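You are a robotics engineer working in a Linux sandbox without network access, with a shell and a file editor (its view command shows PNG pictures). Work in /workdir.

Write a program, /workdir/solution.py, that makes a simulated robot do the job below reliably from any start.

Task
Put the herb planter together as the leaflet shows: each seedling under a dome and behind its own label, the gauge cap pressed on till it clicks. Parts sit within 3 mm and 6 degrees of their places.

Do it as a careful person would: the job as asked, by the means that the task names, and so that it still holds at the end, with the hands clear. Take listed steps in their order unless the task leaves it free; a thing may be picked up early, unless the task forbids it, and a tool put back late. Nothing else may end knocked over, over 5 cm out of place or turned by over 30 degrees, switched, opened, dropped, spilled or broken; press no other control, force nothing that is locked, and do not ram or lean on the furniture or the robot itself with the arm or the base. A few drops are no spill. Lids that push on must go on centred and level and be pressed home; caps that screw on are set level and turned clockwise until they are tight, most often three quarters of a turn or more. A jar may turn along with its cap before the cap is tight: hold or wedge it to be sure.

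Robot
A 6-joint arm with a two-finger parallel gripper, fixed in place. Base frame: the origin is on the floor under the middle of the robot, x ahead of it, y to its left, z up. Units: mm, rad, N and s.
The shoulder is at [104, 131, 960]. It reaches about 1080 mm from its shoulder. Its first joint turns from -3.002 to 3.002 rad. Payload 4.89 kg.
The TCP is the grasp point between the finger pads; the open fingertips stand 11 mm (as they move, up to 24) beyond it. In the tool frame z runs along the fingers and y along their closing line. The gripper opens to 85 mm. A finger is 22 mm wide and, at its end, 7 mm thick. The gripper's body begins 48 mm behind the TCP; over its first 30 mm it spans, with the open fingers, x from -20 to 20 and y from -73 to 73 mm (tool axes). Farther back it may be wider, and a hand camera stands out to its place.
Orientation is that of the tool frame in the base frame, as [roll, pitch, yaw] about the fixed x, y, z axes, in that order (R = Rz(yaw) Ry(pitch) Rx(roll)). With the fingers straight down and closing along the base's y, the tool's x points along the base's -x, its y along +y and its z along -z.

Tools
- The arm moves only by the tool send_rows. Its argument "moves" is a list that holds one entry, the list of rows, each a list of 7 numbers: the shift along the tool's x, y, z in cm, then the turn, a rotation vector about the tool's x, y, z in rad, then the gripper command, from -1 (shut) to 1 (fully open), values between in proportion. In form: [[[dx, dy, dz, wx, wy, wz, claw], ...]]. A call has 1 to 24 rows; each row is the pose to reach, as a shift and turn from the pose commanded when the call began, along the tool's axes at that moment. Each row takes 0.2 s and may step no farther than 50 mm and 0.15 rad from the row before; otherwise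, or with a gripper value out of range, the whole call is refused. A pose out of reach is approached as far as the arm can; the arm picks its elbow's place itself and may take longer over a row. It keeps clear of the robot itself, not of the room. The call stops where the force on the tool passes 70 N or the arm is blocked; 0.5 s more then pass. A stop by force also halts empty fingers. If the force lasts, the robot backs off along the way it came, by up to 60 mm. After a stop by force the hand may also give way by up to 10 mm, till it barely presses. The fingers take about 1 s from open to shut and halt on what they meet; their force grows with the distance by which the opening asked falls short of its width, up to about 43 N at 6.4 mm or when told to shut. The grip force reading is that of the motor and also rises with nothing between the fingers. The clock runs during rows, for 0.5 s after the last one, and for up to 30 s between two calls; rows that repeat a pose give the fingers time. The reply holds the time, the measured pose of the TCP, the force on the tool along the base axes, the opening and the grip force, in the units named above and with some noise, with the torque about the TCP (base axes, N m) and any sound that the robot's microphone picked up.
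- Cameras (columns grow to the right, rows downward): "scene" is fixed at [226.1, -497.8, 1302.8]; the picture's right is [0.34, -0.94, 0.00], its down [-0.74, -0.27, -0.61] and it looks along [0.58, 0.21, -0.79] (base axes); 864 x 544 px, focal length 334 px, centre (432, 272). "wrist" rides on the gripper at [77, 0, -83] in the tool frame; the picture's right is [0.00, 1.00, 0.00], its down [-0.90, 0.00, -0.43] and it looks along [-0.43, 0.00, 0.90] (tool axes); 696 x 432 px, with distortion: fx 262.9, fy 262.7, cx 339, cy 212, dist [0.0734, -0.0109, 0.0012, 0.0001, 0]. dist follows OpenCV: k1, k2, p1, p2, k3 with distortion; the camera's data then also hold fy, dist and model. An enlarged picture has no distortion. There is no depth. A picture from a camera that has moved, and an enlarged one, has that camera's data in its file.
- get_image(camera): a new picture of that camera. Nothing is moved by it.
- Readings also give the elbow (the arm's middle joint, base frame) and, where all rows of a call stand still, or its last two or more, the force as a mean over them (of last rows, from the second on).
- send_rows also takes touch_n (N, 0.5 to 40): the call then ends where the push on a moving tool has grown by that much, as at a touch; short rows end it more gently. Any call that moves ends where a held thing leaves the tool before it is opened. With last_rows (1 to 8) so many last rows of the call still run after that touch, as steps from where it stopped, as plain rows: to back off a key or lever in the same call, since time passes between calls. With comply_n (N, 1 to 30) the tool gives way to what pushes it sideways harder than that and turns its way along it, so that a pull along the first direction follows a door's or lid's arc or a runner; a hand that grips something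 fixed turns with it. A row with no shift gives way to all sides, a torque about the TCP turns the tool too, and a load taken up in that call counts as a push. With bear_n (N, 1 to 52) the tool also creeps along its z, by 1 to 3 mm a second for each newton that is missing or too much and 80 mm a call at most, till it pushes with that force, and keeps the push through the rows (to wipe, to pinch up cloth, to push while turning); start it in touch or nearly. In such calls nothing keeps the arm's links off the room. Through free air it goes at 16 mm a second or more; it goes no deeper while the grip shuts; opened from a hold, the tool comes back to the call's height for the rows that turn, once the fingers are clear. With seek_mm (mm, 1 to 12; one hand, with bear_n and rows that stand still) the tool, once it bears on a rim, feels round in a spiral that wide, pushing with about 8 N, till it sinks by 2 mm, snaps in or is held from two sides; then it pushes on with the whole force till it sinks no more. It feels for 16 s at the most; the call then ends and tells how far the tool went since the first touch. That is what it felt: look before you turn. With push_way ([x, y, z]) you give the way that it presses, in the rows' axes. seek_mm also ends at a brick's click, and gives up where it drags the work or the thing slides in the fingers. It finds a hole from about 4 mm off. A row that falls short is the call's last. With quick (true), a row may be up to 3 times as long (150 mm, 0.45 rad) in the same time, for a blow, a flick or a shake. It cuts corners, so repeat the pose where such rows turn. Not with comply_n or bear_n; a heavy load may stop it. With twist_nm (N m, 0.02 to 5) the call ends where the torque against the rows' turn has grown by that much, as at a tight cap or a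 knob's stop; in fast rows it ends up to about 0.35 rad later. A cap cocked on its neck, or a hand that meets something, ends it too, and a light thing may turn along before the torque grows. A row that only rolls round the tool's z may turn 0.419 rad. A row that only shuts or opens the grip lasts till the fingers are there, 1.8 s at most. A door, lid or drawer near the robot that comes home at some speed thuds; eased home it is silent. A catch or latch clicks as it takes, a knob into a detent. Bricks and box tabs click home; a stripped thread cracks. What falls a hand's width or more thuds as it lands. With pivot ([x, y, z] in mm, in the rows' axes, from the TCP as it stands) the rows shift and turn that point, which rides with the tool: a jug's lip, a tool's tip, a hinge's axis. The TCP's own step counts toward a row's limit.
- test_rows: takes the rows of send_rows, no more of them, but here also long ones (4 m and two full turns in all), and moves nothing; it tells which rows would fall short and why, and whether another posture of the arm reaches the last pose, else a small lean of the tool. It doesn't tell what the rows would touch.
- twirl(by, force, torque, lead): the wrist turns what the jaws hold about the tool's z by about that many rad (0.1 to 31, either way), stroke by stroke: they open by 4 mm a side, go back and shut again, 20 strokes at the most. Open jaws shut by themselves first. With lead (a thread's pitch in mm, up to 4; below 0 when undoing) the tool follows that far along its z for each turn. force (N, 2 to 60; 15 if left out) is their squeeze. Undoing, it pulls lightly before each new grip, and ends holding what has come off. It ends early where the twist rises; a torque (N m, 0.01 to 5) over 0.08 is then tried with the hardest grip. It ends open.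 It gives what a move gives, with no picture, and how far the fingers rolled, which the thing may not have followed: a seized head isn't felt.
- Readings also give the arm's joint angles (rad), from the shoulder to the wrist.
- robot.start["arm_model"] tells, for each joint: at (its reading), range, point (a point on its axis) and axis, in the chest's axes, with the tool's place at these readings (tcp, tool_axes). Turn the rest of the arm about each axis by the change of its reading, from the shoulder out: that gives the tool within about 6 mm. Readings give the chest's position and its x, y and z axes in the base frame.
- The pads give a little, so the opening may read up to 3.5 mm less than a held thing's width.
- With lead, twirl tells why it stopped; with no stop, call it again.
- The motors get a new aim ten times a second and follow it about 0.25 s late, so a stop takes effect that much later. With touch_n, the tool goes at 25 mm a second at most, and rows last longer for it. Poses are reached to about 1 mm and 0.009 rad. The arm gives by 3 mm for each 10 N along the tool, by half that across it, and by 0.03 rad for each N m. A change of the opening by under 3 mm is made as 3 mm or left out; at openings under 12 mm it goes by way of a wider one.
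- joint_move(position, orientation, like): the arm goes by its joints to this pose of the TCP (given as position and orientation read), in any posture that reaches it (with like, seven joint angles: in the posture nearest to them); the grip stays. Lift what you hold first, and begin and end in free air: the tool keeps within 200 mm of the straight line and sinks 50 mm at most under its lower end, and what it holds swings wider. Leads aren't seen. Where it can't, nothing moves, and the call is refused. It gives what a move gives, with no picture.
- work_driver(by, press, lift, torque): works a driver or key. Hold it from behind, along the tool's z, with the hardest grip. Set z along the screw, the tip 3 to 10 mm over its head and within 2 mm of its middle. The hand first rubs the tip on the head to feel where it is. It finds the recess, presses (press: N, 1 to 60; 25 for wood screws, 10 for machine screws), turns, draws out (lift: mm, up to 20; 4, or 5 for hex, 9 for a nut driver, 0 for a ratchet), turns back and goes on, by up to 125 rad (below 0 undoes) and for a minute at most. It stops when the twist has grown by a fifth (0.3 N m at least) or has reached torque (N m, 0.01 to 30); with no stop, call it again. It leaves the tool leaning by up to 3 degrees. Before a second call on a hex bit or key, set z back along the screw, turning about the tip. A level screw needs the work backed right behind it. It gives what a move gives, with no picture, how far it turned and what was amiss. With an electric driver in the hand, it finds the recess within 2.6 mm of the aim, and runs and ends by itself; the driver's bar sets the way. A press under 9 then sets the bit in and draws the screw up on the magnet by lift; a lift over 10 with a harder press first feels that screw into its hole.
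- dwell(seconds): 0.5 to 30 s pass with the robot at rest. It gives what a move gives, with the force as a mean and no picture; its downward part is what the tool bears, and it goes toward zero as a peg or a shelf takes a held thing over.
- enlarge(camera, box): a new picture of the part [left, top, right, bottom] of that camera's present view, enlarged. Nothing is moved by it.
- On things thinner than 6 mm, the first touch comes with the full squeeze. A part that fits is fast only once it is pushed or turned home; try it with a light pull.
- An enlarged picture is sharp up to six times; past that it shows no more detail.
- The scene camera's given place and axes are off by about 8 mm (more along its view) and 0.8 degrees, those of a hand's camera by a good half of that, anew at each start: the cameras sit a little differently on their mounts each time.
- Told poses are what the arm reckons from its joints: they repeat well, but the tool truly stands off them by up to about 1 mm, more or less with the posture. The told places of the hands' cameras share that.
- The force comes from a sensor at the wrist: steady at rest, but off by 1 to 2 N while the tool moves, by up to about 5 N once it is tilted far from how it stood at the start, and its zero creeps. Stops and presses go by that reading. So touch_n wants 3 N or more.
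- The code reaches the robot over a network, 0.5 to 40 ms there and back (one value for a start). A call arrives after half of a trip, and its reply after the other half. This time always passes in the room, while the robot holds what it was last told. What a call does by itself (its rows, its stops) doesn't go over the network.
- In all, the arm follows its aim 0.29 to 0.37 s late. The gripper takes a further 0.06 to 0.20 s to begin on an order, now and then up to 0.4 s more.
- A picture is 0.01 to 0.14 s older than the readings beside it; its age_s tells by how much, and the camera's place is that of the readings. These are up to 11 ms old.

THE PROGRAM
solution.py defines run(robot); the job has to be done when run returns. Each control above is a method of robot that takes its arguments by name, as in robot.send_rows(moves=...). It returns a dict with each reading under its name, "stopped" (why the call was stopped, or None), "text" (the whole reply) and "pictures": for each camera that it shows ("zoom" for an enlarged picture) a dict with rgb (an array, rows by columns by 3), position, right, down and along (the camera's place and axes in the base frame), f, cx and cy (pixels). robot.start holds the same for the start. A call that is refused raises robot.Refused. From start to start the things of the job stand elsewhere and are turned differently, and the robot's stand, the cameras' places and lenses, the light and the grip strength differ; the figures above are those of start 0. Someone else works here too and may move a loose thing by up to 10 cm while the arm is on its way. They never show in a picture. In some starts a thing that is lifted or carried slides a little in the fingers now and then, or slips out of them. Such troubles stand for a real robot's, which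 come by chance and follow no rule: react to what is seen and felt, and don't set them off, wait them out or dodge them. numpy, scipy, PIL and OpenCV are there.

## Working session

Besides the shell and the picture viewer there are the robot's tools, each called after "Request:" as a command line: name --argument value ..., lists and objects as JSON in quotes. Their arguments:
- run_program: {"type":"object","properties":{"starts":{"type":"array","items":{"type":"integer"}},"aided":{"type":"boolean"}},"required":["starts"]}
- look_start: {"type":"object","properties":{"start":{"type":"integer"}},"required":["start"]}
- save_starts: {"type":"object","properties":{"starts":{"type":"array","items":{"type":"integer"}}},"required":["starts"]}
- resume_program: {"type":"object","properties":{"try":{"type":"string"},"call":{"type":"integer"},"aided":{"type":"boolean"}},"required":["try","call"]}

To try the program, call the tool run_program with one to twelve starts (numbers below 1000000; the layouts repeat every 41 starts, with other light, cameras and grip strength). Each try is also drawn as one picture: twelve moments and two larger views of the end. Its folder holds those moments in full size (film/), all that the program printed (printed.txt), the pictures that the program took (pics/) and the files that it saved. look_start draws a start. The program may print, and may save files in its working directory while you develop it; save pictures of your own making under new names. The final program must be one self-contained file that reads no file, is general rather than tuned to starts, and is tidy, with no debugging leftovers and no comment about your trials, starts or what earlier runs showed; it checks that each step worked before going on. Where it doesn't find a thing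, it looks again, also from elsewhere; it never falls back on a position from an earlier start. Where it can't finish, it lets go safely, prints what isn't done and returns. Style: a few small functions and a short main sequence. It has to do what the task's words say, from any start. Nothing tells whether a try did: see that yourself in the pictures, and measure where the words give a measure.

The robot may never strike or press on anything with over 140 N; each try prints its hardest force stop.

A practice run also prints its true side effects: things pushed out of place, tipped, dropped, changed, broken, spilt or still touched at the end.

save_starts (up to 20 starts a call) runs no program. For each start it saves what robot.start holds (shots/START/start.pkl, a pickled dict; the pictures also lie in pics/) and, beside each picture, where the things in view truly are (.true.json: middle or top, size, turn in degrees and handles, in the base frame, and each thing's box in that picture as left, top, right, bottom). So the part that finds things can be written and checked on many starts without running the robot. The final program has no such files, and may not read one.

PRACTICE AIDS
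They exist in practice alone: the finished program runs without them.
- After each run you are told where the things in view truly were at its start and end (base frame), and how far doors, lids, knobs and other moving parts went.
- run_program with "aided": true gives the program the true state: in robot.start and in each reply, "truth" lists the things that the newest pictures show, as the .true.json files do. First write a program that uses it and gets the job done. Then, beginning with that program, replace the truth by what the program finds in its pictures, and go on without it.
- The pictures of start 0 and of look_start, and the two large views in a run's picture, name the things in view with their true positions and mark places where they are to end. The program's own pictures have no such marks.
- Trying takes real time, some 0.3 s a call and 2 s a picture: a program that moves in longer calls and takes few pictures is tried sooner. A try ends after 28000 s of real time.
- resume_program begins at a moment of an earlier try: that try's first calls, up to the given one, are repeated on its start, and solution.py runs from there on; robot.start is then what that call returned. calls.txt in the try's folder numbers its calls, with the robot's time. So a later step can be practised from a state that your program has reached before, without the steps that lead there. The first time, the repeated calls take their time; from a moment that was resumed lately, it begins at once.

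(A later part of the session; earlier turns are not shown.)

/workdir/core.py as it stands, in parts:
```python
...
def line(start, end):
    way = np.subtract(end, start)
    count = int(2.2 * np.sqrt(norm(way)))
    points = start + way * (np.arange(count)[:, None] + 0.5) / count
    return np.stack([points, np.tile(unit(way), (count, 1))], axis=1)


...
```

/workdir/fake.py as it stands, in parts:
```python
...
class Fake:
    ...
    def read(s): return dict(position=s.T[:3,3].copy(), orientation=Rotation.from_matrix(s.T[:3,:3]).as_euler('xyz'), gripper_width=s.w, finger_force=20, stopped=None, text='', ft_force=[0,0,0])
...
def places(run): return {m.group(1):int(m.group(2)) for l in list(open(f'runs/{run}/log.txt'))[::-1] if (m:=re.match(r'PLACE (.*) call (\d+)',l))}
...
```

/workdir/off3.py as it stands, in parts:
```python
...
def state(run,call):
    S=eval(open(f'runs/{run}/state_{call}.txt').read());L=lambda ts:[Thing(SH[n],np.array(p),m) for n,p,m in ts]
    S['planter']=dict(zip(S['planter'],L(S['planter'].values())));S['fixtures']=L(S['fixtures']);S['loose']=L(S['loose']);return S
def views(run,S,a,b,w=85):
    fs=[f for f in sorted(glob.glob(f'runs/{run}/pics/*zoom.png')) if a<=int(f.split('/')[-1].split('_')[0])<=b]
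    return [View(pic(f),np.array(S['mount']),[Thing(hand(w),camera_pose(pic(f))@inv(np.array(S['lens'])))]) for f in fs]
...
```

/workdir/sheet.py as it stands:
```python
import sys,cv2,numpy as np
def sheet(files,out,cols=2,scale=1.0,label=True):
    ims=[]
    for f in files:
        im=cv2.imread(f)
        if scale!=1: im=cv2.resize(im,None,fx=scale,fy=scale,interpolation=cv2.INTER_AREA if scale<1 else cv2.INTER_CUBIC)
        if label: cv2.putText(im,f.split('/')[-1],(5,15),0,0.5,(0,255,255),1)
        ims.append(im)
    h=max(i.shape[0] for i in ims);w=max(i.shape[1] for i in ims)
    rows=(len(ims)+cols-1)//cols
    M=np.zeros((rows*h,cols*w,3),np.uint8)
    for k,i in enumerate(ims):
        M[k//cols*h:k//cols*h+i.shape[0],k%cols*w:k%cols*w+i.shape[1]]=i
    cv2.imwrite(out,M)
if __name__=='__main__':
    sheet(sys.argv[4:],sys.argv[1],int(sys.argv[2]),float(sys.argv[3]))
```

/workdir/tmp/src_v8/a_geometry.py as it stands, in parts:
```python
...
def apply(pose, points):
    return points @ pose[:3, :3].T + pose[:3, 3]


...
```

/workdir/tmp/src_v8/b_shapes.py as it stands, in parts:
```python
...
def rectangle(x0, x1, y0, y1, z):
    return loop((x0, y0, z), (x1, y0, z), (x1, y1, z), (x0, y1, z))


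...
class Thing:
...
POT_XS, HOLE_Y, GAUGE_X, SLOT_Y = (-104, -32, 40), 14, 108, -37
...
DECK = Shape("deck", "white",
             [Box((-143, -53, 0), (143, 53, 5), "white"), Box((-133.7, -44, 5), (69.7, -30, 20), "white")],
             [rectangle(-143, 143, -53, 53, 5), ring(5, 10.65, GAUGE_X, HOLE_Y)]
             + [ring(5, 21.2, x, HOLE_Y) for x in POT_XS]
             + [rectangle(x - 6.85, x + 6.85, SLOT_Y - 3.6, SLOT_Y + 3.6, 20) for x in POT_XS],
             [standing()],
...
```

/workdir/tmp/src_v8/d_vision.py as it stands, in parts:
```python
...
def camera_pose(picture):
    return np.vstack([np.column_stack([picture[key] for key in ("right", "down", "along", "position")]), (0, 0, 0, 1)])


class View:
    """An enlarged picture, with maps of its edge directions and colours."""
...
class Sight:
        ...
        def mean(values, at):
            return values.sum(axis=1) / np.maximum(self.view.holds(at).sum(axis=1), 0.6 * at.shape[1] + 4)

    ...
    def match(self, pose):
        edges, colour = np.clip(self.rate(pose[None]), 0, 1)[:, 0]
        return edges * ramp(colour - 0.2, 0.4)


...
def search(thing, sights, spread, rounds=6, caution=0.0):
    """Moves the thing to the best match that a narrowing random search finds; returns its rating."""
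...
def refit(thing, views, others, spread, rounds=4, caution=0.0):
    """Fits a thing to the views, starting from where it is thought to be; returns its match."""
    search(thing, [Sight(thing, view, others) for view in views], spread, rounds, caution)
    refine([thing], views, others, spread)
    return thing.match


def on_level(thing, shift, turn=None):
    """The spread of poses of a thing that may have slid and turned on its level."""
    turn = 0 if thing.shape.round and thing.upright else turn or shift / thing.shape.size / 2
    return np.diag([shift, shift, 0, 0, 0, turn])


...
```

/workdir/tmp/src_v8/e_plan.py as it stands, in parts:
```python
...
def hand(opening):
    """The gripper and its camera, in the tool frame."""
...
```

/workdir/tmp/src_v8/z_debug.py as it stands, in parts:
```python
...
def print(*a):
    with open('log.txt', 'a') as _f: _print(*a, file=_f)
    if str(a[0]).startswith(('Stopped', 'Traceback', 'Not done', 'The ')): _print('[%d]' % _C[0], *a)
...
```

```bash
cd /workdir; cat > tmp/t5.py <<'EOF'
import re,glob,collections,numpy as np
D=collections.defaultdict(list)
for f in sorted(glob.glob('runs/04[3-6]*/log.txt')+glob.glob('runs/05[34]*/log.txt')):
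    sv=collections.defaultdict(list); phase=None
    for l in open(f):
        if m:=re.match(r'  > (.*?) \[(.*?)\].* ([\d.]+)$',l): sv[m[1]].append((np.array(m[2].split(),float),float(m[3])))
        if l.startswith('PLACE'): phase=0; prev=None
        if m:=re.match(r'   examine (.*?) \[.*m([\d.]+) #',l): prev=float(m[2])
        if m:=re.match(r'   hold.* m([\d.]+) w',l): D[name.split()[-1],'hold'].append((float(m[1]),f[5:16]))
        if (m:=re.match(r'   track (.*?) \[(.*?)\].*moved \[(.*?)\] m([\d.]+)',l)) and phase is not None:
            p=np.array(m[2].split(),float); v=float(m[4]); e=re.search(r'ERR \[(.*?)\]',l); bad=e and np.linalg.norm(np.array(e[1].split(),float))>6
            if phase==0:
                name=m[1]
                if prev is None and sv[name]: prev=min(sv[name],key=lambda t:np.linalg.norm(t[0][:2]-p[:2]))[1]
            k=m[1].split()[-1]
            if phase<2 and prev: D[k,'pick%d'%phase+'BAD'*bool(bad)].append((round(v/prev,2),f[5:16]))
            elif phase>=2: D[k,('host' if m[1]!=name else 'after')].append((v,f[5:16]))
            if phase<2: D[k,'shift%d'%phase].append((-round(float(np.linalg.norm(np.array(m[3].split(),float))),1),f[5:16]))
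            prev=v; phase+=1
for k in sorted(D):
    v=sorted(D[k]); print(k,len(v),[x[0] for x in v[:5]],'med',v[len(v)//2][0],v[0][1])
EOF
python tmp/t5.py
```

```text
('cap', 'after') 26 [0.52, 0.53, 0.55, 0.57, 0.57] med 0.67 054_start66
('cap', 'hold') 25 [0.48, 0.5, 0.51, 0.52, 0.54] med 0.59 054_start51
('cap', 'pick0') 24 [0.96, 1.09, 1.1, 1.12, 1.12] med 1.2 054_start66
('cap', 'pick1') 24 [0.85, 0.89, 0.89, 0.9, 0.91] med 0.95 053_start49
('cap', 'shift0') 24 [-2.1, -1.1, -1.1, -1.0, -1.0] med -0.5 054_start71
('cap', 'shift1') 24 [-0.9, -0.6, -0.5, -0.5, -0.4] med -0.3 054_start50
('deck', 'after') 28 [0.69, 0.7, 0.7, 0.7, 0.71] med 0.75 054_start69
('deck', 'hold') 28 [0.21, 0.21, 0.64, 0.69, 0.69] med 0.72 054_start69
('deck', 'host') 174 [0.28, 0.31, 0.32, 0.33, 0.41] med 0.69 053_start56
('deck', 'pick0') 28 [0.89, 0.93, 0.94, 0.95, 0.95] med 0.99 054_start52
('deck', 'pick0BAD') 1 [0.0] med 0.0 053_start61
('deck', 'pick1') 27 [0.86, 0.9, 0.91, 0.92, 0.92] med 0.96 053_start56
('deck', 'pick1BAD') 1 [0.34] med 0.34 054_start69
('deck', 'shift0') 29 [-2.5, -1.8, -1.5, -1.4, -1.0] med -0.6 054_start69
('deck', 'shift1') 28 [-7.9, -0.8, -0.8, -0.8, -0.7] med -0.4 054_start69
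('dome', 'after') 72 [0.47, 0.47, 0.5, 0.5, 0.5] med 0.56 053_start59
('dome', 'hold') 73 [0.19, 0.21, 0.23, 0.26, 0.27] med 0.44 046_start6/
('dome', 'pick0') 74 [0.81, 0.88, 0.89, 0.9, 0.91] med 1.02 053_start64
('dome', 'pick0BAD') 1 [0.12] med 0.12 053_start62
('dome', 'pick1') 73 [0.76, 0.78, 0.79, 0.82, 0.82] med 0.91 053_start56
('dome', 'pick1BAD') 1 [0.0] med 0.0 054_start60
('dome', 'shift0') 75 [-2.5, -2.3, -1.5, -1.3, -1.2] med -0.5 053_start62
('dome', 'shift1') 74 [-1.2, -0.5, -0.5, -0.4, -0.4] med -0.2 054_start60
('float', 'after') 24 [0.71, 0.77, 0.78, 0.78, 0.79] med 0.81 053_start44
('float', 'hold') 24 [0.14, 0.16, 0.18, 0.19, 0.23] med 0.37 046_start2/
('float', 'pick0') 24 [1.06, 1.15, 1.16, 1.19, 1.2] med 1.27 054_start68
('float', 'pick1') 24 [0.9, 0.93, 0.94, 0.96, 0.97] med 1.0 053_start49
('float', 'shift0') 24 [-2.2, -2.2, -1.8, -1.6, -1.3] med -0.7 053_start62
('float', 'shift1') 24 [-0.5, -0.4, -0.4, -0.4, -0.3] med -0.2 046_start2/
('label', 'after') 72 [0.48, 0.5, 0.53, 0.54, 0.58] med 0.7 046_start6/
('label', 'hold') 74 [0.5, 0.54, 0.55, 0.56, 0.56] med 0.63 054_start70
('label', 'pick0') 75 [0.98, 1.03, 1.05, 1.08, 1.09] med 1.33 054_start61
('label', 'pick1') 75 [0.92, 0.92, 0.92, 0.93, 0.93] med 1.03 054_start50
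('label', 'shift0') 75 [-2.8, -2.8, -2.4, -2.1, -1.8] med -0.7 054_start51
('label', 'shift1') 75 [-1.2, -1.1, -0.7, -0.6, -0.6] med -0.2 054_start65
('pot', 'after') 76 [0.58, 0.59, 0.62, 0.69, 0.71] med 0.77 053_start56
('pot', 'hold') 76 [0.51, 0.55, 0.57, 0.6, 0.62] med 0.72 053_start62
('pot', 'host') 145 [0.48, 0.48, 0.59, 0.6, 0.6] med 0.77 053_start62
('pot', 'pick0') 78 [0.97, 0.99, 0.99, 1.0, 1.0] med 1.07 054_start68
('pot', 'pick1') 77 [0.66, 0.67, 0.67, 0.72, 0.77] med 0.92 053_start56
('pot', 'pick1BAD') 1 [0.01] med 0.01 046_start4/
('pot', 'shift0') 78 [-2.8, -2.4, -2.1, -1.7, -1.7] med -0.6 054_start50
('pot', 'shift1') 78 [-7.6, -0.9, -0.9, -0.8, -0.8] med -0.3 046_start4/
('seedling', 'after') 72 [0.49, 0.49, 0.51, 0.52, 0.52] med 0.63 053_start59
('seedling', 'hold') 72 [0.38, 0.39, 0.4, 0.4, 0.4] med 0.47 053_start49
('seedling', 'pick0') 72 [0.85, 0.87, 0.87, 0.87, 0.87] med 1.0 054_start68
('seedling', 'pick1') 72 [0.83, 0.83, 0.83, 0.84, 0.85] med 0.92 053_start49
('seedling', 'shift0') 72 [-3.1, -2.7, -2.7, -2.6, -2.5] med -0.6 054_start71
('seedling', 'shift1') 72 [-0.6, -0.6, -0.5, -0.5, -0.5] med -0.2 053_start49
('trough', 'host') 28 [0.43, 0.49, 0.57, 0.63, 0.63] med 0.75 053_start59
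('tube', 'after') 24 [0.6, 0.63, 0.63, 0.63, 0.64] med 0.69 053_start56
('tube', 'hold') 24 [0.5, 0.69, 0.69, 0.7, 0.71] med 0.74 054_start67
('tube', 'host') 49 [0.53, 0.58, 0.6, 0.6, 0.61] med 0.64 053_start56
('tube', 'pick0') 24 [0.94, 0.96, 0.96, 1.01, 1.01] med 1.05 054_start65
('tube', 'pick1') 24 [0.96, 0.97, 0.97, 0.97, 0.99] med 1.01 053_start49
('tube', 'shift0') 24 [-2.1, -1.8, -1.4, -1.4, -1.2] med -0.7 053_start56
('tube', 'shift1') 24 [-0.6, -0.4, -0.3, -0.3, -0.3] med -0.2 054_start65
```

```bash
cd /workdir; grep -hE "PLACE|track deck" runs/053_start56/log.txt | grep -B1 "track deck" | grep -v "^--" | cut -c1-140; grep -E "track (deck|trough).* m0\.[234]" runs/05[34]*/log.txt | cut -c1-150
```

```text
PLACE deck call 38 t 51.4
   track deck [ 636.5 -253.1  740. ] 41.47 moved [0.6 0.  0. ] m0.79 #1  ERR [-0.5 -0.1] 0.0 tilt 0
   track deck [ 637.3 -253.2  740. ] 41.50 moved [ 0.8 -0.1  0. ] m0.68 #2  ERR [ 0.3 -0.2] 0.0 tilt 0
   track deck [ 700.5 -391.8  798. ] -134.91 moved [-0.5 -0.3  0. ] m0.71 #5  ERR [-2.5  1.2] -0.0 tilt 0
PLACE left pot call 58 t 113.4
   track deck [ 700.8 -392.2  798. ] -135.10 moved [ 0.3 -0.4  0. ] m0.71 #9  ERR [-2.2  0.8] -0.0 tilt 0
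PLACE middle pot call 77 t 144.3
   track deck [ 701.8 -391.5  798. ] -134.83 moved [1.1 0.7 0. ] m0.65 #14  ERR [-1.2  1.5] -0.0 tilt 0
PLACE right pot call 96 t 176.5
   track deck [ 701.2 -391.6  798. ] -134.80 moved [-0.6 -0.1  0. ] m0.74 #19  ERR [-1.8  1.4] -0.0 tilt 0
PLACE gauge tube call 185 t 316.7
   track deck [ 701.3 -391.2  798. ] -134.70 moved [0.  0.4 0. ] m0.63 #39  ERR [-1.7  1.8] -0.0 tilt 0
PLACE basil label call 325 t 556.2
   track deck [ 702.3 -390.6  798. ] -134.73 moved [1.1 0.6 0. ] m0.28 #69  ERR [-0.7  2.4] -0.0 tilt 0
PLACE purple basil label call 343 t 582.5
   track deck [ 701.4 -392.3  798. ] -135.00 moved [-1.  -1.7  0. ] m0.56 #74  ERR [-1.6  0.7] -0.0 tilt 0
PLACE chive label call 377 t 626.5
   track deck [ 702.8 -391.3  798. ] -134.87 moved [1.4 1.  0. ] m0.44 #79  ERR [-0.2  1.7] -0.0 tilt 0
runs/053_start44/log.txt:   track deck [ 632.9 -392.1  798. ] -134.92 moved [ 0.5 -0.2  0. ] m0.48 #69  ERR [-0.1 -1.1] -0.0 tilt 0
runs/053_start46/log.txt:   track deck [ 739.1 -285.5  798. ] -135.48 moved [0.1 0.3 0. ] m0.49 #73  ERR [ 0.1 -0.5] -0.0 tilt 0
runs/053_start56/log.txt:   track deck [ 702.3 -390.6  798. ] -134.73 moved [1.1 0.6 0. ] m0.28 #69  ERR [-0.7  2.4] -0.0 tilt 0
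runs/053_start56/log.txt:   track deck [ 702.8 -391.3  798. ] -134.87 moved [1.4 1.  0. ] m0.44 #79  ERR [-0.2  1.7] -0.0 tilt 0
runs/053_start59/log.txt:   track trough [ 734.9 -284.5  740. ] -134.59 moved [-1.6 -1.1  0. ] m0.43 #4  
runs/053_start59/log.txt:   track deck [ 736.5 -285.2  798. ] -134.22 moved [-0.6 -1.   0. ] m0.45 #69  ERR [-1.5  0.8] -0.0 tilt 0
runs/053_start62/log.txt:   track deck [ 740.5 -358.2  798. ] -134.91 moved [ 2.  -1.6  0. ] m0.41 #81  ERR [ 0.5 -1.2] -0.0 tilt 0
runs/053_start64/log.txt:   track deck [ 706.1 -318.1  798. ] -135.27 moved [1.6 1.9 0. ] m0.33 #69  ERR [2.1 1.9] -0.0 tilt 0
runs/053_start64/log.txt:   track deck [ 704.4 -319.9  798. ] -135.14 moved [-1.7 -1.9  0. ] m0.45 #74  ERR [0.4 0.1] -0.0 tilt 0
runs/054_start52/log.txt:   track deck [ 668.8 -428.1  798. ] -135.30 moved [-0.9  0.4  0. ] m0.46 #69  ERR [ 0.8 -1.1] -0.0 tilt 0
runs/054_start65/log.txt:   track trough [ 631.4 -463.   740. ] -135.03 moved [ 0.4 -0.   0. ] m0.49 #4  
runs/054_start66/log.txt:   track deck [ 597.5 -356.8  798. ] -134.99 moved [-0.5  0.1  0. ] m0.46 #72  ERR [ 0.5 -0.8] 0.0 tilt 0
runs/054_start69/log.txt:   track deck [ 583.5 -235.6  740. ] -142.86 moved [ 4.2 -6.7  0. ] m0.26 #2  ERR [-45.5 -35.6] 0.0 tilt 0
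runs/054_start70/log.txt:   track deck [ 671.6 -353.9  798. ] -134.87 moved [3.1 2.1 0. ] m0.31 #69  ERR [3.6 2.1] 0.0 tilt 0
runs/054_start70/log.txt:   track deck [ 670.4 -354.1  798. ] -135.13 moved [-1.2 -0.3  0. ] m0.32 #71  ERR [2.4 1.9] 0.0 tilt 0
runs/054_start71/log.txt:   track deck [ 740.5 -286.5  798. ] -134.54 moved [ 1.2 -0.4  0. ] m0.47 #69  ERR [ 1.5 -0.5] 0.0 tilt 0
```

```bash
cd /workdir; python sheet.py tmp/s.png 2 1 runs/054_start70/d069*.jpg runs/053_start56/d069*.jpg runs/053_start64/d069*.jpg runs/054_start70/d068*.jpg; sed -n '/PLACE basil label/,/PLACE purple basil label/p' runs/054_start70/log.txt | cut -c1-150; for f in runs/05[34]*/log.txt; do awk '/^PLACE/{n=$0; sub(/ call.*/,"",n)} /stop: /{c[n]++} END{for(k in c) if(c[k]>1 && k!~/cap/ || c[k]>3) printf "%s:%d ",substr(k,7),c[k]; print ""}' $f | sed "s|^|$(echo $f | cut -c6-16) |"; done
```

```text
PLACE basil label call 306 t 518.7
   track basil label [ 450.4 -693.8  750. ] -127.38 moved [-1.1 -0.2  0. ] m0.69 #66  ERR [ 0.4 -0.8] -0.0 tilt 0
   track basil label [ 450.5 -693.8  750. ] -127.35 moved [0. 0. 0.] m0.72 #67  ERR [ 0.5 -0.8] -0.0 tilt 0
   tilt -10 roll 1.04 w 3.0 f 15.8
  INSERT call 314
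   hold foot(tool)  [-0.4  0.9 -1.4] turn [-0.3 -1.   0. ] m0.59 w 3.0 #68  ERR [ 0.6 -0.1] 1.0 tilt 0
   track deck [ 671.6 -353.9  798. ] -134.87 moved [3.1 2.1 0. ] m0.31 #69  ERR [3.6 2.1] 0.0 tilt 0
      [321] stop: row 6: touch as was asked; the commanded [ 720.9 -251.5  873.2] [0.2, 0.3, 1.6] 3.0
      [324] stop: row 4: touch as was asked; the commanded [ 720.6 -249.7  873.1] [0.1, -0.3, 0.5] 3.0
      [327] stop: row 6: touch as was asked; the commanded [ 719.  -251.6  870.8] [-0.6, -1.6, 0.5] 3.0
      [330] stop: row 5: touch as was asked; the commanded [ 719.7 -252.6  870.7] [-0.3, -0.8, 1.0] 3.0
      [333] stop: row 5: touch as was asked; the commanded [ 721.2 -252.1  873. ] [-0.1, -0.3, 0.8] 3.0
      [336] stop: row 4: touch as was asked; the commanded [ 721.5 -250.9  873.1] [0.3, 0.3, 0.9] 3.0
      [339] stop: row 4: touch as was asked; the commanded [ 721.9 -250.5  873.1] [0.4, -0.1, 0.4] 3.0
   hold foot(tool)  [ 0.2  0.2 -0.4] turn [-0.6  0.   0.4] m0.63 w 3.0 #70  ERR [1.1 0.4] 2.2 tilt 1
   track deck [ 670.4 -354.1  798. ] -135.13 moved [-1.2 -0.3  0. ] m0.32 #71  ERR [2.4 1.9] 0.0 tilt 0
      [347] stop: row 8: touch as was asked; the commanded [ 718.9 -253.1  868.8] [-1.4, -1.8, -0.2] 3.0
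      [350] stop: row 5: touch as was asked; the commanded [ 719.3 -251.4  872. ] [0.5, -0.9, 0.8] 3.0
      [353] stop: row 11: touch as was asked; the commande [ 718.  -252.6  859.2] [0.0, -0.6, 1.6] 3.0
   in at [-1.8 -0.5  1.4] seat [ 718.  -254.6  804. ] [0.0, -0.6, 1.6]
   track basil label [ 715.8 -255.   804. ] -134.56 moved [-2.2 -0.5  0. ] m0.73 #72  ERR [ 0.8 -0. ] 0.0 tilt 0
PLACE purple basil label call 356 t 581.1
053_start42 basil label:2 
053_start44 chive label:10 
053_start46 
053_start48 
053_start49 deck:2 
053_start56 gauge cap:6 purple basil label:6 chive label:2 
053_start59 deck:2 
053_start60 
053_start61 
053_start62 gauge cap:38 basil label:2 
053_start63 right dome:2 
053_start64 basil label:3 
054_start50 
054_start51 deck:2 
054_start52 
054_start60 
054_start61 deck:2 
054_start65 
054_start66 
054_start67 
054_start68 middle dome:2 deck:2 right dome:8 
054_start69 deck:19 
054_start70 basil label:10 
054_start71 
```

View /workdir/tmp/s.png

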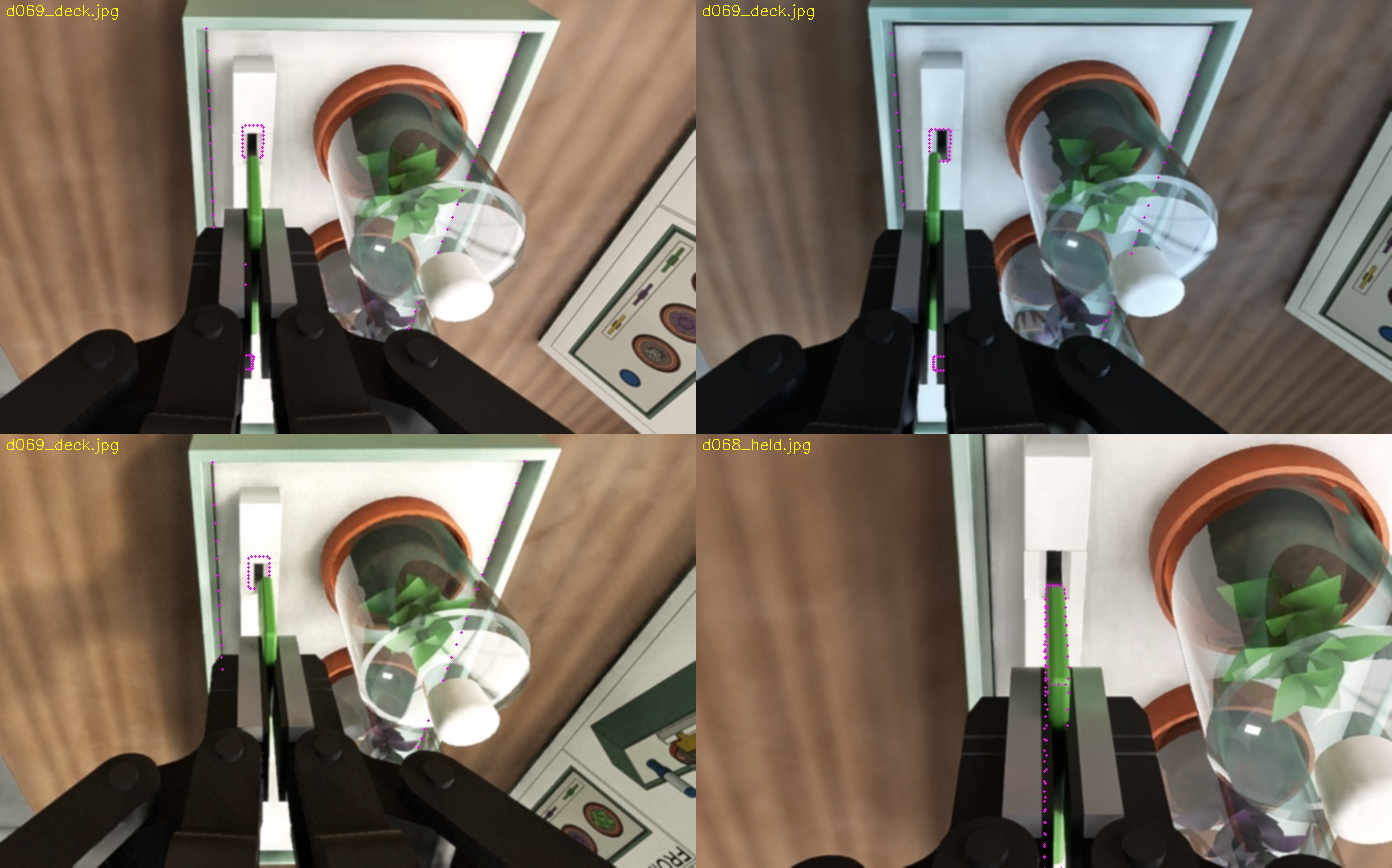

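```bash
cd /workdir; cat > tmp/t6.py <<'EOF'
from off3 import *
from fake import places
import sys,importlib,core
np.set_printoptions(precision=1, suppress=True, linewidth=200)
base=list(DECK.edges)
inner=lambda w,z:[rectangle(x-6.85,x+6.85,SLOT_Y-w,SLOT_Y+w,z) for x in POT_XS]
rail=[rectangle(-133.7,69.7,-44,-30,20)]
VAR={'old':base,'inner':base[:5]+inner(1.8,19),'both':base+inner(1.8,18),'inner+rail':base[:5]+inner(1.8,19)+rail,'inner17':base[:5]+inner(1.8,17)}
R={k:[] for k in VAR}
for d in sorted(glob.glob('runs/05[34]*'))[int(sys.argv[1])::2]:
    run=d[5:]; L=open(d+'/log.txt').read()
    for m in re.finditer(r'PLACE ((?:purple )?basil|chive) label call (\d+).*?\n(?:   .*\n)*?  INSERT call (\d+)\n   hold.*\n   track deck',L):
        S=state(run,int(m[2])); c=int(m[3]); V=views(run,S,c+1,c+8,3)[:2]; v=V[1]
        deck0=state(run,places(run)['gauge float'])['planter']['deck']; things=[t for k,t in S['planter'].items() if k!='deck']
        slot={'basil':-104,'purple basil':-32,'chive':40}[m[1]]
        for k,e in VAR.items():
            DECK.edges=e; t=Thing(DECK,deck0.pose); refit(t,[v],things,on_level(t,1.5),caution=.04)
            R[k].append([*(apply(inv(deck0.pose)@t.pose,np.array([slot,SLOT_Y,20.]))-(slot,SLOT_Y,20))[:2],t.match])
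for k,r in R.items():
    r=np.array(r); print(k,len(r),'mean',r.mean(0).round(2).tolist(),'sd',r.std(0).round(2).tolist(),'max',abs(r[:,:2]).max(0),'min m',np.sort(r[:,2])[:4].round(2).tolist())
EOF
python tmp/t6.py 0 > tmp/o0 & python tmp/t6.py 1; wait; cat tmp/o0; sed -n '/PLACE gauge cap/,/PRESS/p' runs/053_start62/log.txt | sed 's/touch as was asked; the command[a-z]* *//' | cut -c1-130 | awk 'NR<16 || NR>42'
```

```text
PLACE gauge cap call 221 t 369.2
   track gauge cap [ 436.  -384.6  753. ]  moved [-0.1  0.5  0. ] m0.46 #46  ERR [ 1.  -1.1] 19.0 tilt 94
   track gauge cap [ 436.3 -384.4  753. ]  moved [0.2 0.2 0. ] m0.55 #47  ERR [ 1.2 -1. ] 19.0 tilt 94
   tilt -60 roll 0.83 w 20.7 f 43.9
  INSERT call 229
   hold foot(tool)  [ 1.1 -0.5  0.2] turn [ 0.1  0.6 -0.3] m0.51 w 20.7 #48  ERR [ 0.1 -1.7] -0.7 tilt 1
   track gauge tube [ 670.4 -443.6  746. ]  moved [-1.8 -0.7  0. ] m0.58 #49  ERR [-1.5 -1.5] -0.0 tilt 0
      [236] stop: row 18: [ 649.5 -445.6  875.2] [2.8, -4.7, -1.9] 20.7
      [237] stop: row 12: [ 639.3 -445.9  874.5] [2.8, -5.6, -3.6] 20.7
      [238] stop: row 6: [ 645.1 -445.2  872.6] [2.8, -4.7, -2.8] 20.7
      [241] stop: row 5: [ 648.5 -444.1  875.1] [3.3, -4.9, -1.7] 20.7
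      [242] stop: row 12: [ 638.9 -445.3  874.5] [3.3, -5.2, -2.7] 20.7
      [243] stop: row 1: [ 639.  -444.9  874.6] [2.6, -3.9, -1.4] 20.7
      [246] stop: row 5: [ 648.7 -445.6  875.2] [2.6, -4.3, -1.8] 20.7
      [247] stop: row 11: [ 638.2 -445.7  873.6] [4.4, -2.1, 5.1] 20.7
      [295] stop: row 5: [ 652.2 -447.4  876.7] [2.6, -4.3, -1.8] 20.4
      [298] stop: row 3: [ 653.6 -446.6  875.8] [2.5, -4.1, -3.2] 20.4
      [301] stop: row 6: [ 653.1 -445.5  875.8] [3.0, -4.1, -2.3] 20.4
      [304] stop: row 4: [ 652.8 -445.   869.5] [2.4, -4.3, -1.3] 20.4
   in at [ 1.5 -0.2 -0.1] seat [ 671.6 -443.7  827. ] [2.4, -4.3, -1.3]
   track gauge cap [ 675.5 -444.8  827. ]  moved [ 3.9 -1.1  0. ] m0.57 #52  ERR [ 0.6 -1.8] -0.0 tilt 3
      [310] stop: row 12: [ 676.  -444.7  905.8] [-0.5, 0.5, 1.2] 0.0
      [315] heard: snap
PRESS ok True call 316Traceback (most recent call last):
  File "/workdir/tmp/t6.py", line 13, in <module>
    S=state(run,int(m[2])); c=int(m[3]); V=views(run,S,c+1,c+8,3)[:2]; v=V[1]
                                                                         ~^^^
IndexError: list index out of range
Traceback (most recent call last):
  File "/workdir/tmp/t6.py", line 13, in <module>
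    S=state(run,int(m[2])); c=int(m[3]); V=views(run,S,c+1,c+8,3)[:2]; v=V[1]
                                                                         ~^^^
IndexError: list index out of range
```

```bash
cd /workdir; ls runs/054_start70/pics | grep png | tail -22 | tr '\n' ' '; sed -n '310,322p' runs/054_start70/calls.txt | tr '\n' ';'; echo; sed -n '/PLACE gauge cap/,/PRESS/p' runs/053_start62/log.txt | sed 's/touch as was asked; the command[a-z]* *//' | cut -c1-130 | awk 'NR>=16 && NR<=42' | grep -vE "stop: row (1|2|11|12):"; python sheet.py tmp/s.png 2 1 runs/053_start62/d04[89]*.jpg runs/053_start62/d05[01]*.jpg
```

```text
344_zoom.png 346_zoom.png 348_zoom.png 356_zoom.png 357_zoom.png 383_zoom.png 384_zoom.png 396_zoom.png 399_zoom.png 401_zoom.png 409_zoom.png 410_zoom.png 416_zoom.png 419_zoom.png 421_zoom.png 429_zoom.png 430_zoom.png 436_zoom.png 438_zoom.png 440_zoom.png 442_zoom.png 444_zoom.png 310 524.2 s enlarge;311 525.4 s send_rows;312 527.8 s send_rows;313 529.0 s send_rows;314 530.6 s send_rows;315 532.3 s send_rows;316 535.9 s send_rows;317 537.1 s send_rows;318 537.2 s enlarge;319 537.3 s enlarge;320 538.6 s send_rows;321 540.4 s send_rows;322 541.4 s send_rows;
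      [251] stop: row 6: [ 648.8 -446.4  875.2] [3.1, -4.2, -1.9] 20.7
      [253] stop: row 5: [ 643.  -446.7  872.7] [3.2, -4.3, -0.2] 20.7
      [256] stop: row 5: [ 649.7 -446.9  875.4] [3.1, -4.6, -2.3] 20.7
      [261] stop: row 6: [ 650.4 -446.4  874.6] [3.0, -4.3, -2.1] 20.7
      [266] stop: row 6: [ 651.1 -444.9  875.1] [3.0, -4.9, -2.3] 20.7
      [268] stop: row 6: [ 645.6 -444.8  872.2] [3.2, -4.3, -2.6] 20.4
   hold foot(tool)  [-1.6  0.1  1.2] turn [-0.1 -3.   0.1] m0.52 w 20.4 #50  ERR [ 0.2 -1. ] -0.5 tilt 3
   track gauge tube [ 671.6 -443.7  746. ]  moved [ 1.2 -0.2  0. ] m0.60 #51  ERR [-2.3 -1.7] -0.0 tilt 0
      [275] stop: row 18: [ 651.3 -445.4  875.6] [2.8, -4.3, -1.9] 20.4
      [276] stop: row 20: [ 642.3 -444.6  872.8] [4.0, -2.1, 2.1] 20.4
      [280] stop: row 5: [ 650.2 -444.7  876. ] [2.5, -4.5, -2.2] 20.4
      [281] stop: row 16: [ 637.9 -444.6  874.3] [5.8, -1.0, 7.4] 20.4
      [285] stop: row 5: [ 649.2 -445.7  876.6] [2.8, -4.5, -2.3] 20.4
      [286] stop: row 19: [ 640.2 -445.5  872.1] [1.3, -2.8, 9.8] 20.4
      [290] stop: row 5: [ 651.3 -447.6  876.5] [2.7, -3.6, -2.6] 20.4
      [291] stop: row 18: [ 639.6 -447.2  872. ] [4.1, -1.9, 10.5] 20.4
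```

View /workdir/tmp/s.png

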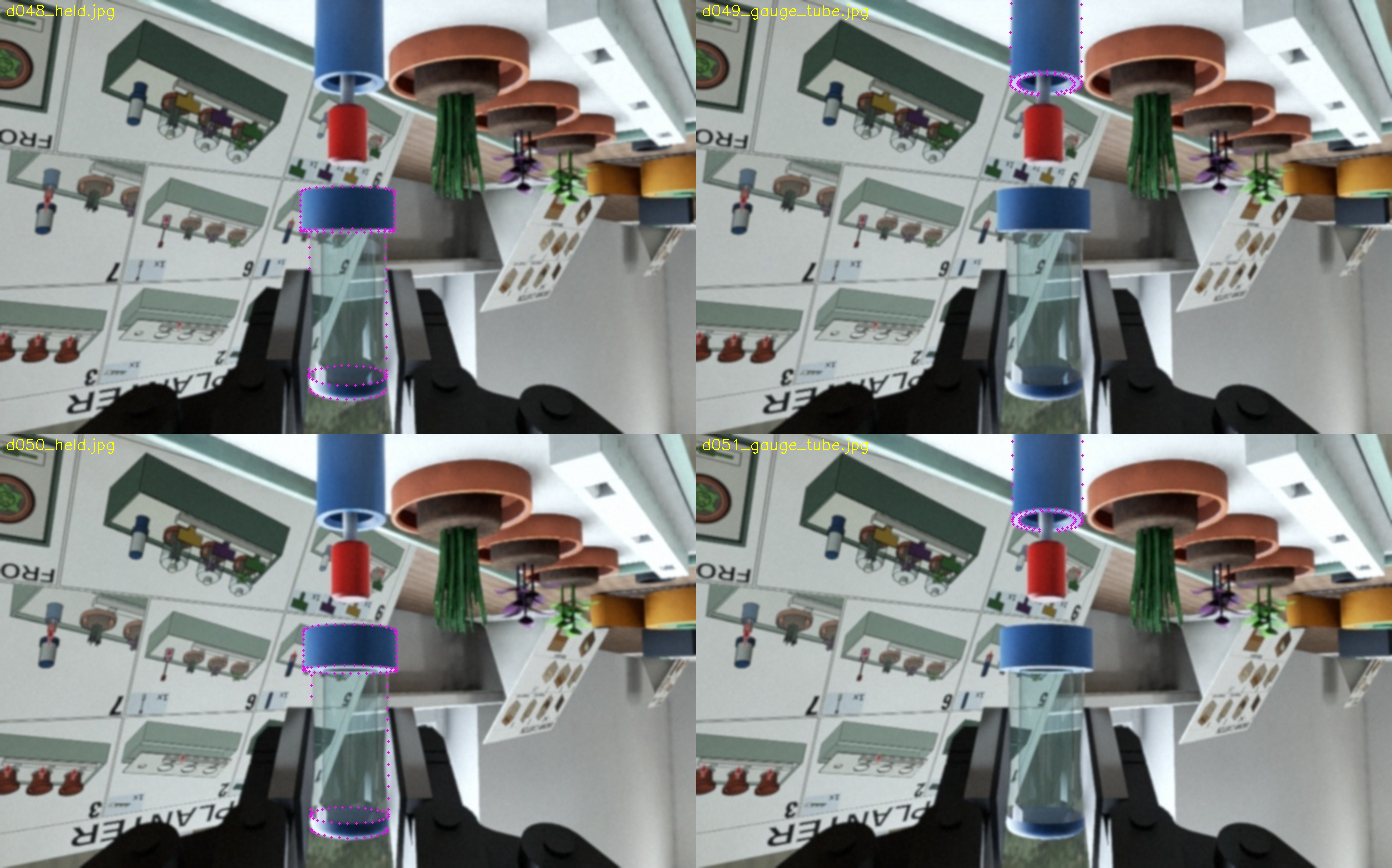

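```bash
cd /workdir; for f in runs/05[34]*/log.txt; do echo -n "$(echo $f | cut -c10-16) "; sed -n '/PLACE gauge cap/,/PRESS/p' $f | awk '/^   tilt/{printf "tilt %s ",$2} /hold foot/{match($0,/ERR \[[^]]*\]/); h=substr($0,RSTART+4,RLENGTH-4)} /track gauge tube/{match($0,/moved \[[^]]*\]/); mv=substr($0,RSTART+6,RLENGTH-6); match($0,/ERR \[[^]]*\]/); printf "cap%s tube%s mv%s ",h,substr($0,RSTART+4,RLENGTH-4),mv} /stop: row/{if(!done && n++<7) printf "r%s",$4} /in at/{done=1; match($0,/\[[^]]*\]/); printf " IN%s",substr($0,RSTART,RLENGTH)} END{print ""}'; done | sed 's/  */ /g'
python - <<'EOF'
s=open('tmp/t6.py').read()
s=s.replace("V=views(run,S,c+1,c+8,3)[:2]; v=V[1]","n=int(m[4]); v=zoomview(run,S,c)").replace(r"\n   hold.*\n   track deck'",r"\n   hold.*#(\d+).*\n   track deck'")
s=s.replace("base=list","""def zoomview(run,S,c):
    calls=[l.split() for l in open(f'runs/{run}/calls.txt') if l[0].isdigit()]; E=[int(l[0]) for l in calls if l[-1]=='enlarge']; k=[i for i,e in enumerate(E) if e>c][1]
    f=sorted(glob.glob(f'runs/{run}/pics/*zoom.png'))[k]
    return View(pic(f),np.array(S['mount']),[Thing(hand(3),camera_pose(pic(f))@inv(np.array(S['lens'])))])
base=list""")
open('tmp/t6.py','w').write(s)
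EOF
python tmp/t6.py 0 > tmp/o0 & python tmp/t6.py 1; wait; cat tmp/o0
```

```text
start42 tilt 0 cap[ 0.4 -0.9] tube[ 0.1 -0.9] mv[-0.4 -0.4 0. ] r20: IN[ 0.2 -0. -0.2]
start44 tilt 0 cap[ 0.4 -0.3] tube[-0.3 -0.1] mv[ 0.1 -0.1 0. ] r20: IN[-0.1 -0.1 0.1]
start46 tilt 0 cap[ 0.3 -1.1] tube[ 0.7 -0.7] mv[ 0.4 -0.1 0. ] r18: IN[ 0.1 -0.4 -0.6]
start48 tilt 0 cap[-0. -0.3] tube[ 0.7 -0.4] mv[ 0.3 -0.1 0. ] r20: IN[-0. -0.6 -0.1]
start49 tilt 0 cap[ 0.3 -0.9] tube[ 0.1 -0.1] mv[-0. 0.2 0. ] r20: IN[-0.2 -0.7 -1.4]
start56 tilt -30 cap[-0.4 1. ] tube[0. 2.6] mv[1.1 1.7 0. ] r20:r4:r6:r4:r5: IN[-0.8 -0.1 -1.2]
start59 tilt -30 cap[-1.6 1.6] tube[-1.9 1.5] mv[-1.3 -0.5 0. ] r19: IN[-0.4 -0.2 -0.8]
start60 
start61 
start62 tilt -60 cap[ 0.1 -1.7] tube[-1.5 -1.5] mv[-1.8 -0.7 0. ] r18:r12:r6:r5:r12:r1:r5:cap[ 0.2 -1. ] tube[-2.3 -1.7] mv[ 1.2 -0.2 0. ] IN[ 1.5 -0.2 -0.1]
start63 tilt -30 cap[-0.5 0.6] tube[-0.4 1.1] mv[-0.3 -0.3 0. ] r20: IN[0.7 0.2 0.1]
start64 tilt 0 cap[ 0.6 -0.7] tube[ 0.7 -0.1] mv[ 0.3 -0.7 0. ] IN[ 0.4 -0.3 -1. ]
start50 tilt -30 cap[0.8 0.9] tube[ 1.4 -0.1] mv[ 0.2 -0.3 0. ] r20: IN[-0.1 0.4 1.1]
start51 tilt 0 cap[0.5 1.1] tube[0.3 0.7] mv[-0.4 0.1 0. ] r20: IN[0. 0.2 0.2]
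start52 tilt 0 cap[ 0.8 -1.2] tube[ 1.7 -1.6] mv[ 0.2 -0.3 0. ] r17:r5: IN[ 0.5 -0.6 0.4]
start60 tilt 0 cap[-0.8 -0.3] tube[-1.7 -0.5] mv[-0.2 -0.2 0. ] r20: IN[ 0.1 -0.1 -0.8]
start61 tilt -30 cap[0.4 0.4] tube[-0.5 1.4] mv[ 0. -0.1 0. ] r19:r5: IN[0.7 0.4 0. ]
start65 tilt 0 cap[-0.7 -0.4] tube[-1. 0.5] mv[0.5 0.2 0. ] IN[ 0.2 -0. -1.3]
start66 tilt 130 tilt -35 cap[ 0.2 -1.1] tube[ 0.5 -0.4] mv[ 0.5 -0.2 0. ] r18:r5: IN[ 0.5 -0.8 0.3]
start67 tilt 0 cap[-1.8 -0.2] tube[-0.8 -0.2] mv[-0.1 0.3 0. ] r20: IN[ 0.2 -0.1 0.1]
start68 tilt 60 cap[0.7 1.2] tube[0.5 0.3] mv[ 0.1 -0.2 0. ] r20: IN[ 0.5 -0.2 0.8]
start69 
start70 tilt 0 cap[ 0.9 -0.4] tube[0.7 0.8] mv[0.2 0.2 0. ] r18:r4: IN[-0.1 0.4 -0.3]
start71 tilt 0 cap[ 1.1 -0.2] tube[ 0.4 -0.7] mv[-0.3 -0. 0. ] r19:r4: IN[ 0.7 0. -0.3]
old 30 mean [-0.24, 0.68, 0.49] sd [0.53, 0.83, 0.1] max [1.3 3. ] min m [0.17, 0.28, 0.37, 0.39]
inner 30 mean [-0.32, 0.69, 0.59] sd [1.15, 0.86, 0.11] max [4.6 3. ] min m [0.33, 0.42, 0.47, 0.48]
both 30 mean [-0.24, 0.68, 0.49] sd [0.53, 0.83, 0.1] max [1.3 3. ] min m [0.17, 0.28, 0.37, 0.39]
inner+rail 30 mean [-0.34, 0.71, 0.59] sd [1.09, 0.86, 0.09] max [4.3 3.4] min m [0.36, 0.39, 0.45, 0.49]
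inner17 30 mean [-0.32, 0.69, 0.59] sd [1.15, 0.86, 0.11] max [4.6 3. ] min m [0.33, 0.42, 0.47, 0.48]
old 33 mean [-0.11, 0.03, 0.52] sd [0.88, 0.78, 0.08] max [4.4 2. ] min m [0.31, 0.34, 0.39, 0.42]
inner 33 mean [-0.08, 0.15, 0.62] sd [0.89, 0.74, 0.1] max [4.1 2. ] min m [0.45, 0.45, 0.48, 0.48]
both 33 mean [-0.11, 0.03, 0.52] sd [0.88, 0.78, 0.08] max [4.4 2. ] min m [0.31, 0.34, 0.39, 0.42]
inner+rail 33 mean [-0.07, 0.05, 0.61] sd [0.89, 0.78, 0.06] max [4.4 2. ] min m [0.51, 0.53, 0.54, 0.54]
inner17 33 mean [-0.08, 0.15, 0.62] sd [0.89, 0.74, 0.1] max [4.1 2. ] min m [0.45, 0.45, 0.48, 0.48]
```

```bash
cd /workdir; python - <<'EOF'
s=open('tmp/t6.py').read()
i=s.index("VAR="); j=s.index("\n",i)
s=s[:i]+"""seams=[line((x+d,-44,20),(x+d,-30,20)) for x in POT_XS for d in (-6.85,6.85)]
VAR={'inner':base[:5]+inner(1.8,20),'both':base+inner(1.8,20),'inner+rail':base[:5]+inner(1.8,20)+rail,'both+rail':base+inner(1.8,20)+rail,'2inner+rail':base[:5]+2*inner(1.8,20)+rail}"""+s[j:]
s=s.replace("            DECK.edges=e; t=","            DECK.edges=e; t=").replace("for k,r in R.items():","""import pickle; pickle.dump(R,open('tmp/R%s.pk'%sys.argv[1],'wb'))
for k,r in R.items():""")
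open('tmp/t6.py','w').write(s)
EOF
python tmp/t6.py 0 > tmp/o0 & python tmp/t6.py 1; wait; cat tmp/o0; python -c "
from core import *
print(len(DECK.edges),[len(e) for e in DECK.edges])"
```

```text
inner 30 mean [-0.16, 0.46, 0.53] sd [0.53, 0.93, 0.09] max [1.2 3.4] min m [0.31, 0.32, 0.39, 0.4]
both 30 mean [-0.25, 0.67, 0.48] sd [0.58, 0.89, 0.09] max [1.5 3.3] min m [0.23, 0.27, 0.34, 0.4]
inner+rail 30 mean [-0.19, 0.67, 0.55] sd [0.63, 0.87, 0.08] max [1.9 3.4] min m [0.32, 0.39, 0.46, 0.47]
both+rail 30 mean [-0.25, 0.67, 0.5] sd [0.62, 0.87, 0.08] max [1.9 3.3] min m [0.27, 0.33, 0.4, 0.41]
2inner+rail 30 mean [-0.2, 0.56, 0.52] sd [0.6, 0.94, 0.09] max [1.9 3.3] min m [0.3, 0.31, 0.38, 0.4]
inner 33 mean [0.06, -0.01, 0.55] sd [0.48, 0.7, 0.06] max [1.1 1.5] min m [0.43, 0.45, 0.45, 0.5]
both 33 mean [-0.01, 0.0, 0.5] sd [0.47, 0.78, 0.06] max [1.2 1.8] min m [0.29, 0.39, 0.42, 0.43]
inner+rail 33 mean [-0.03, 0.01, 0.56] sd [0.43, 0.78, 0.05] max [1.2 2. ] min m [0.42, 0.43, 0.49, 0.51]
both+rail 33 mean [-0.04, -0.0, 0.52] sd [0.46, 0.78, 0.06] max [1.2 1.9] min m [0.3, 0.41, 0.46, 0.46]
2inner+rail 33 mean [-0.05, -0.06, 0.53] sd [0.46, 0.73, 0.06] max [1.2 1.5] min m [0.36, 0.41, 0.45, 0.46]
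8 [118, 30, 41, 41, 41, 26, 26, 26]
```

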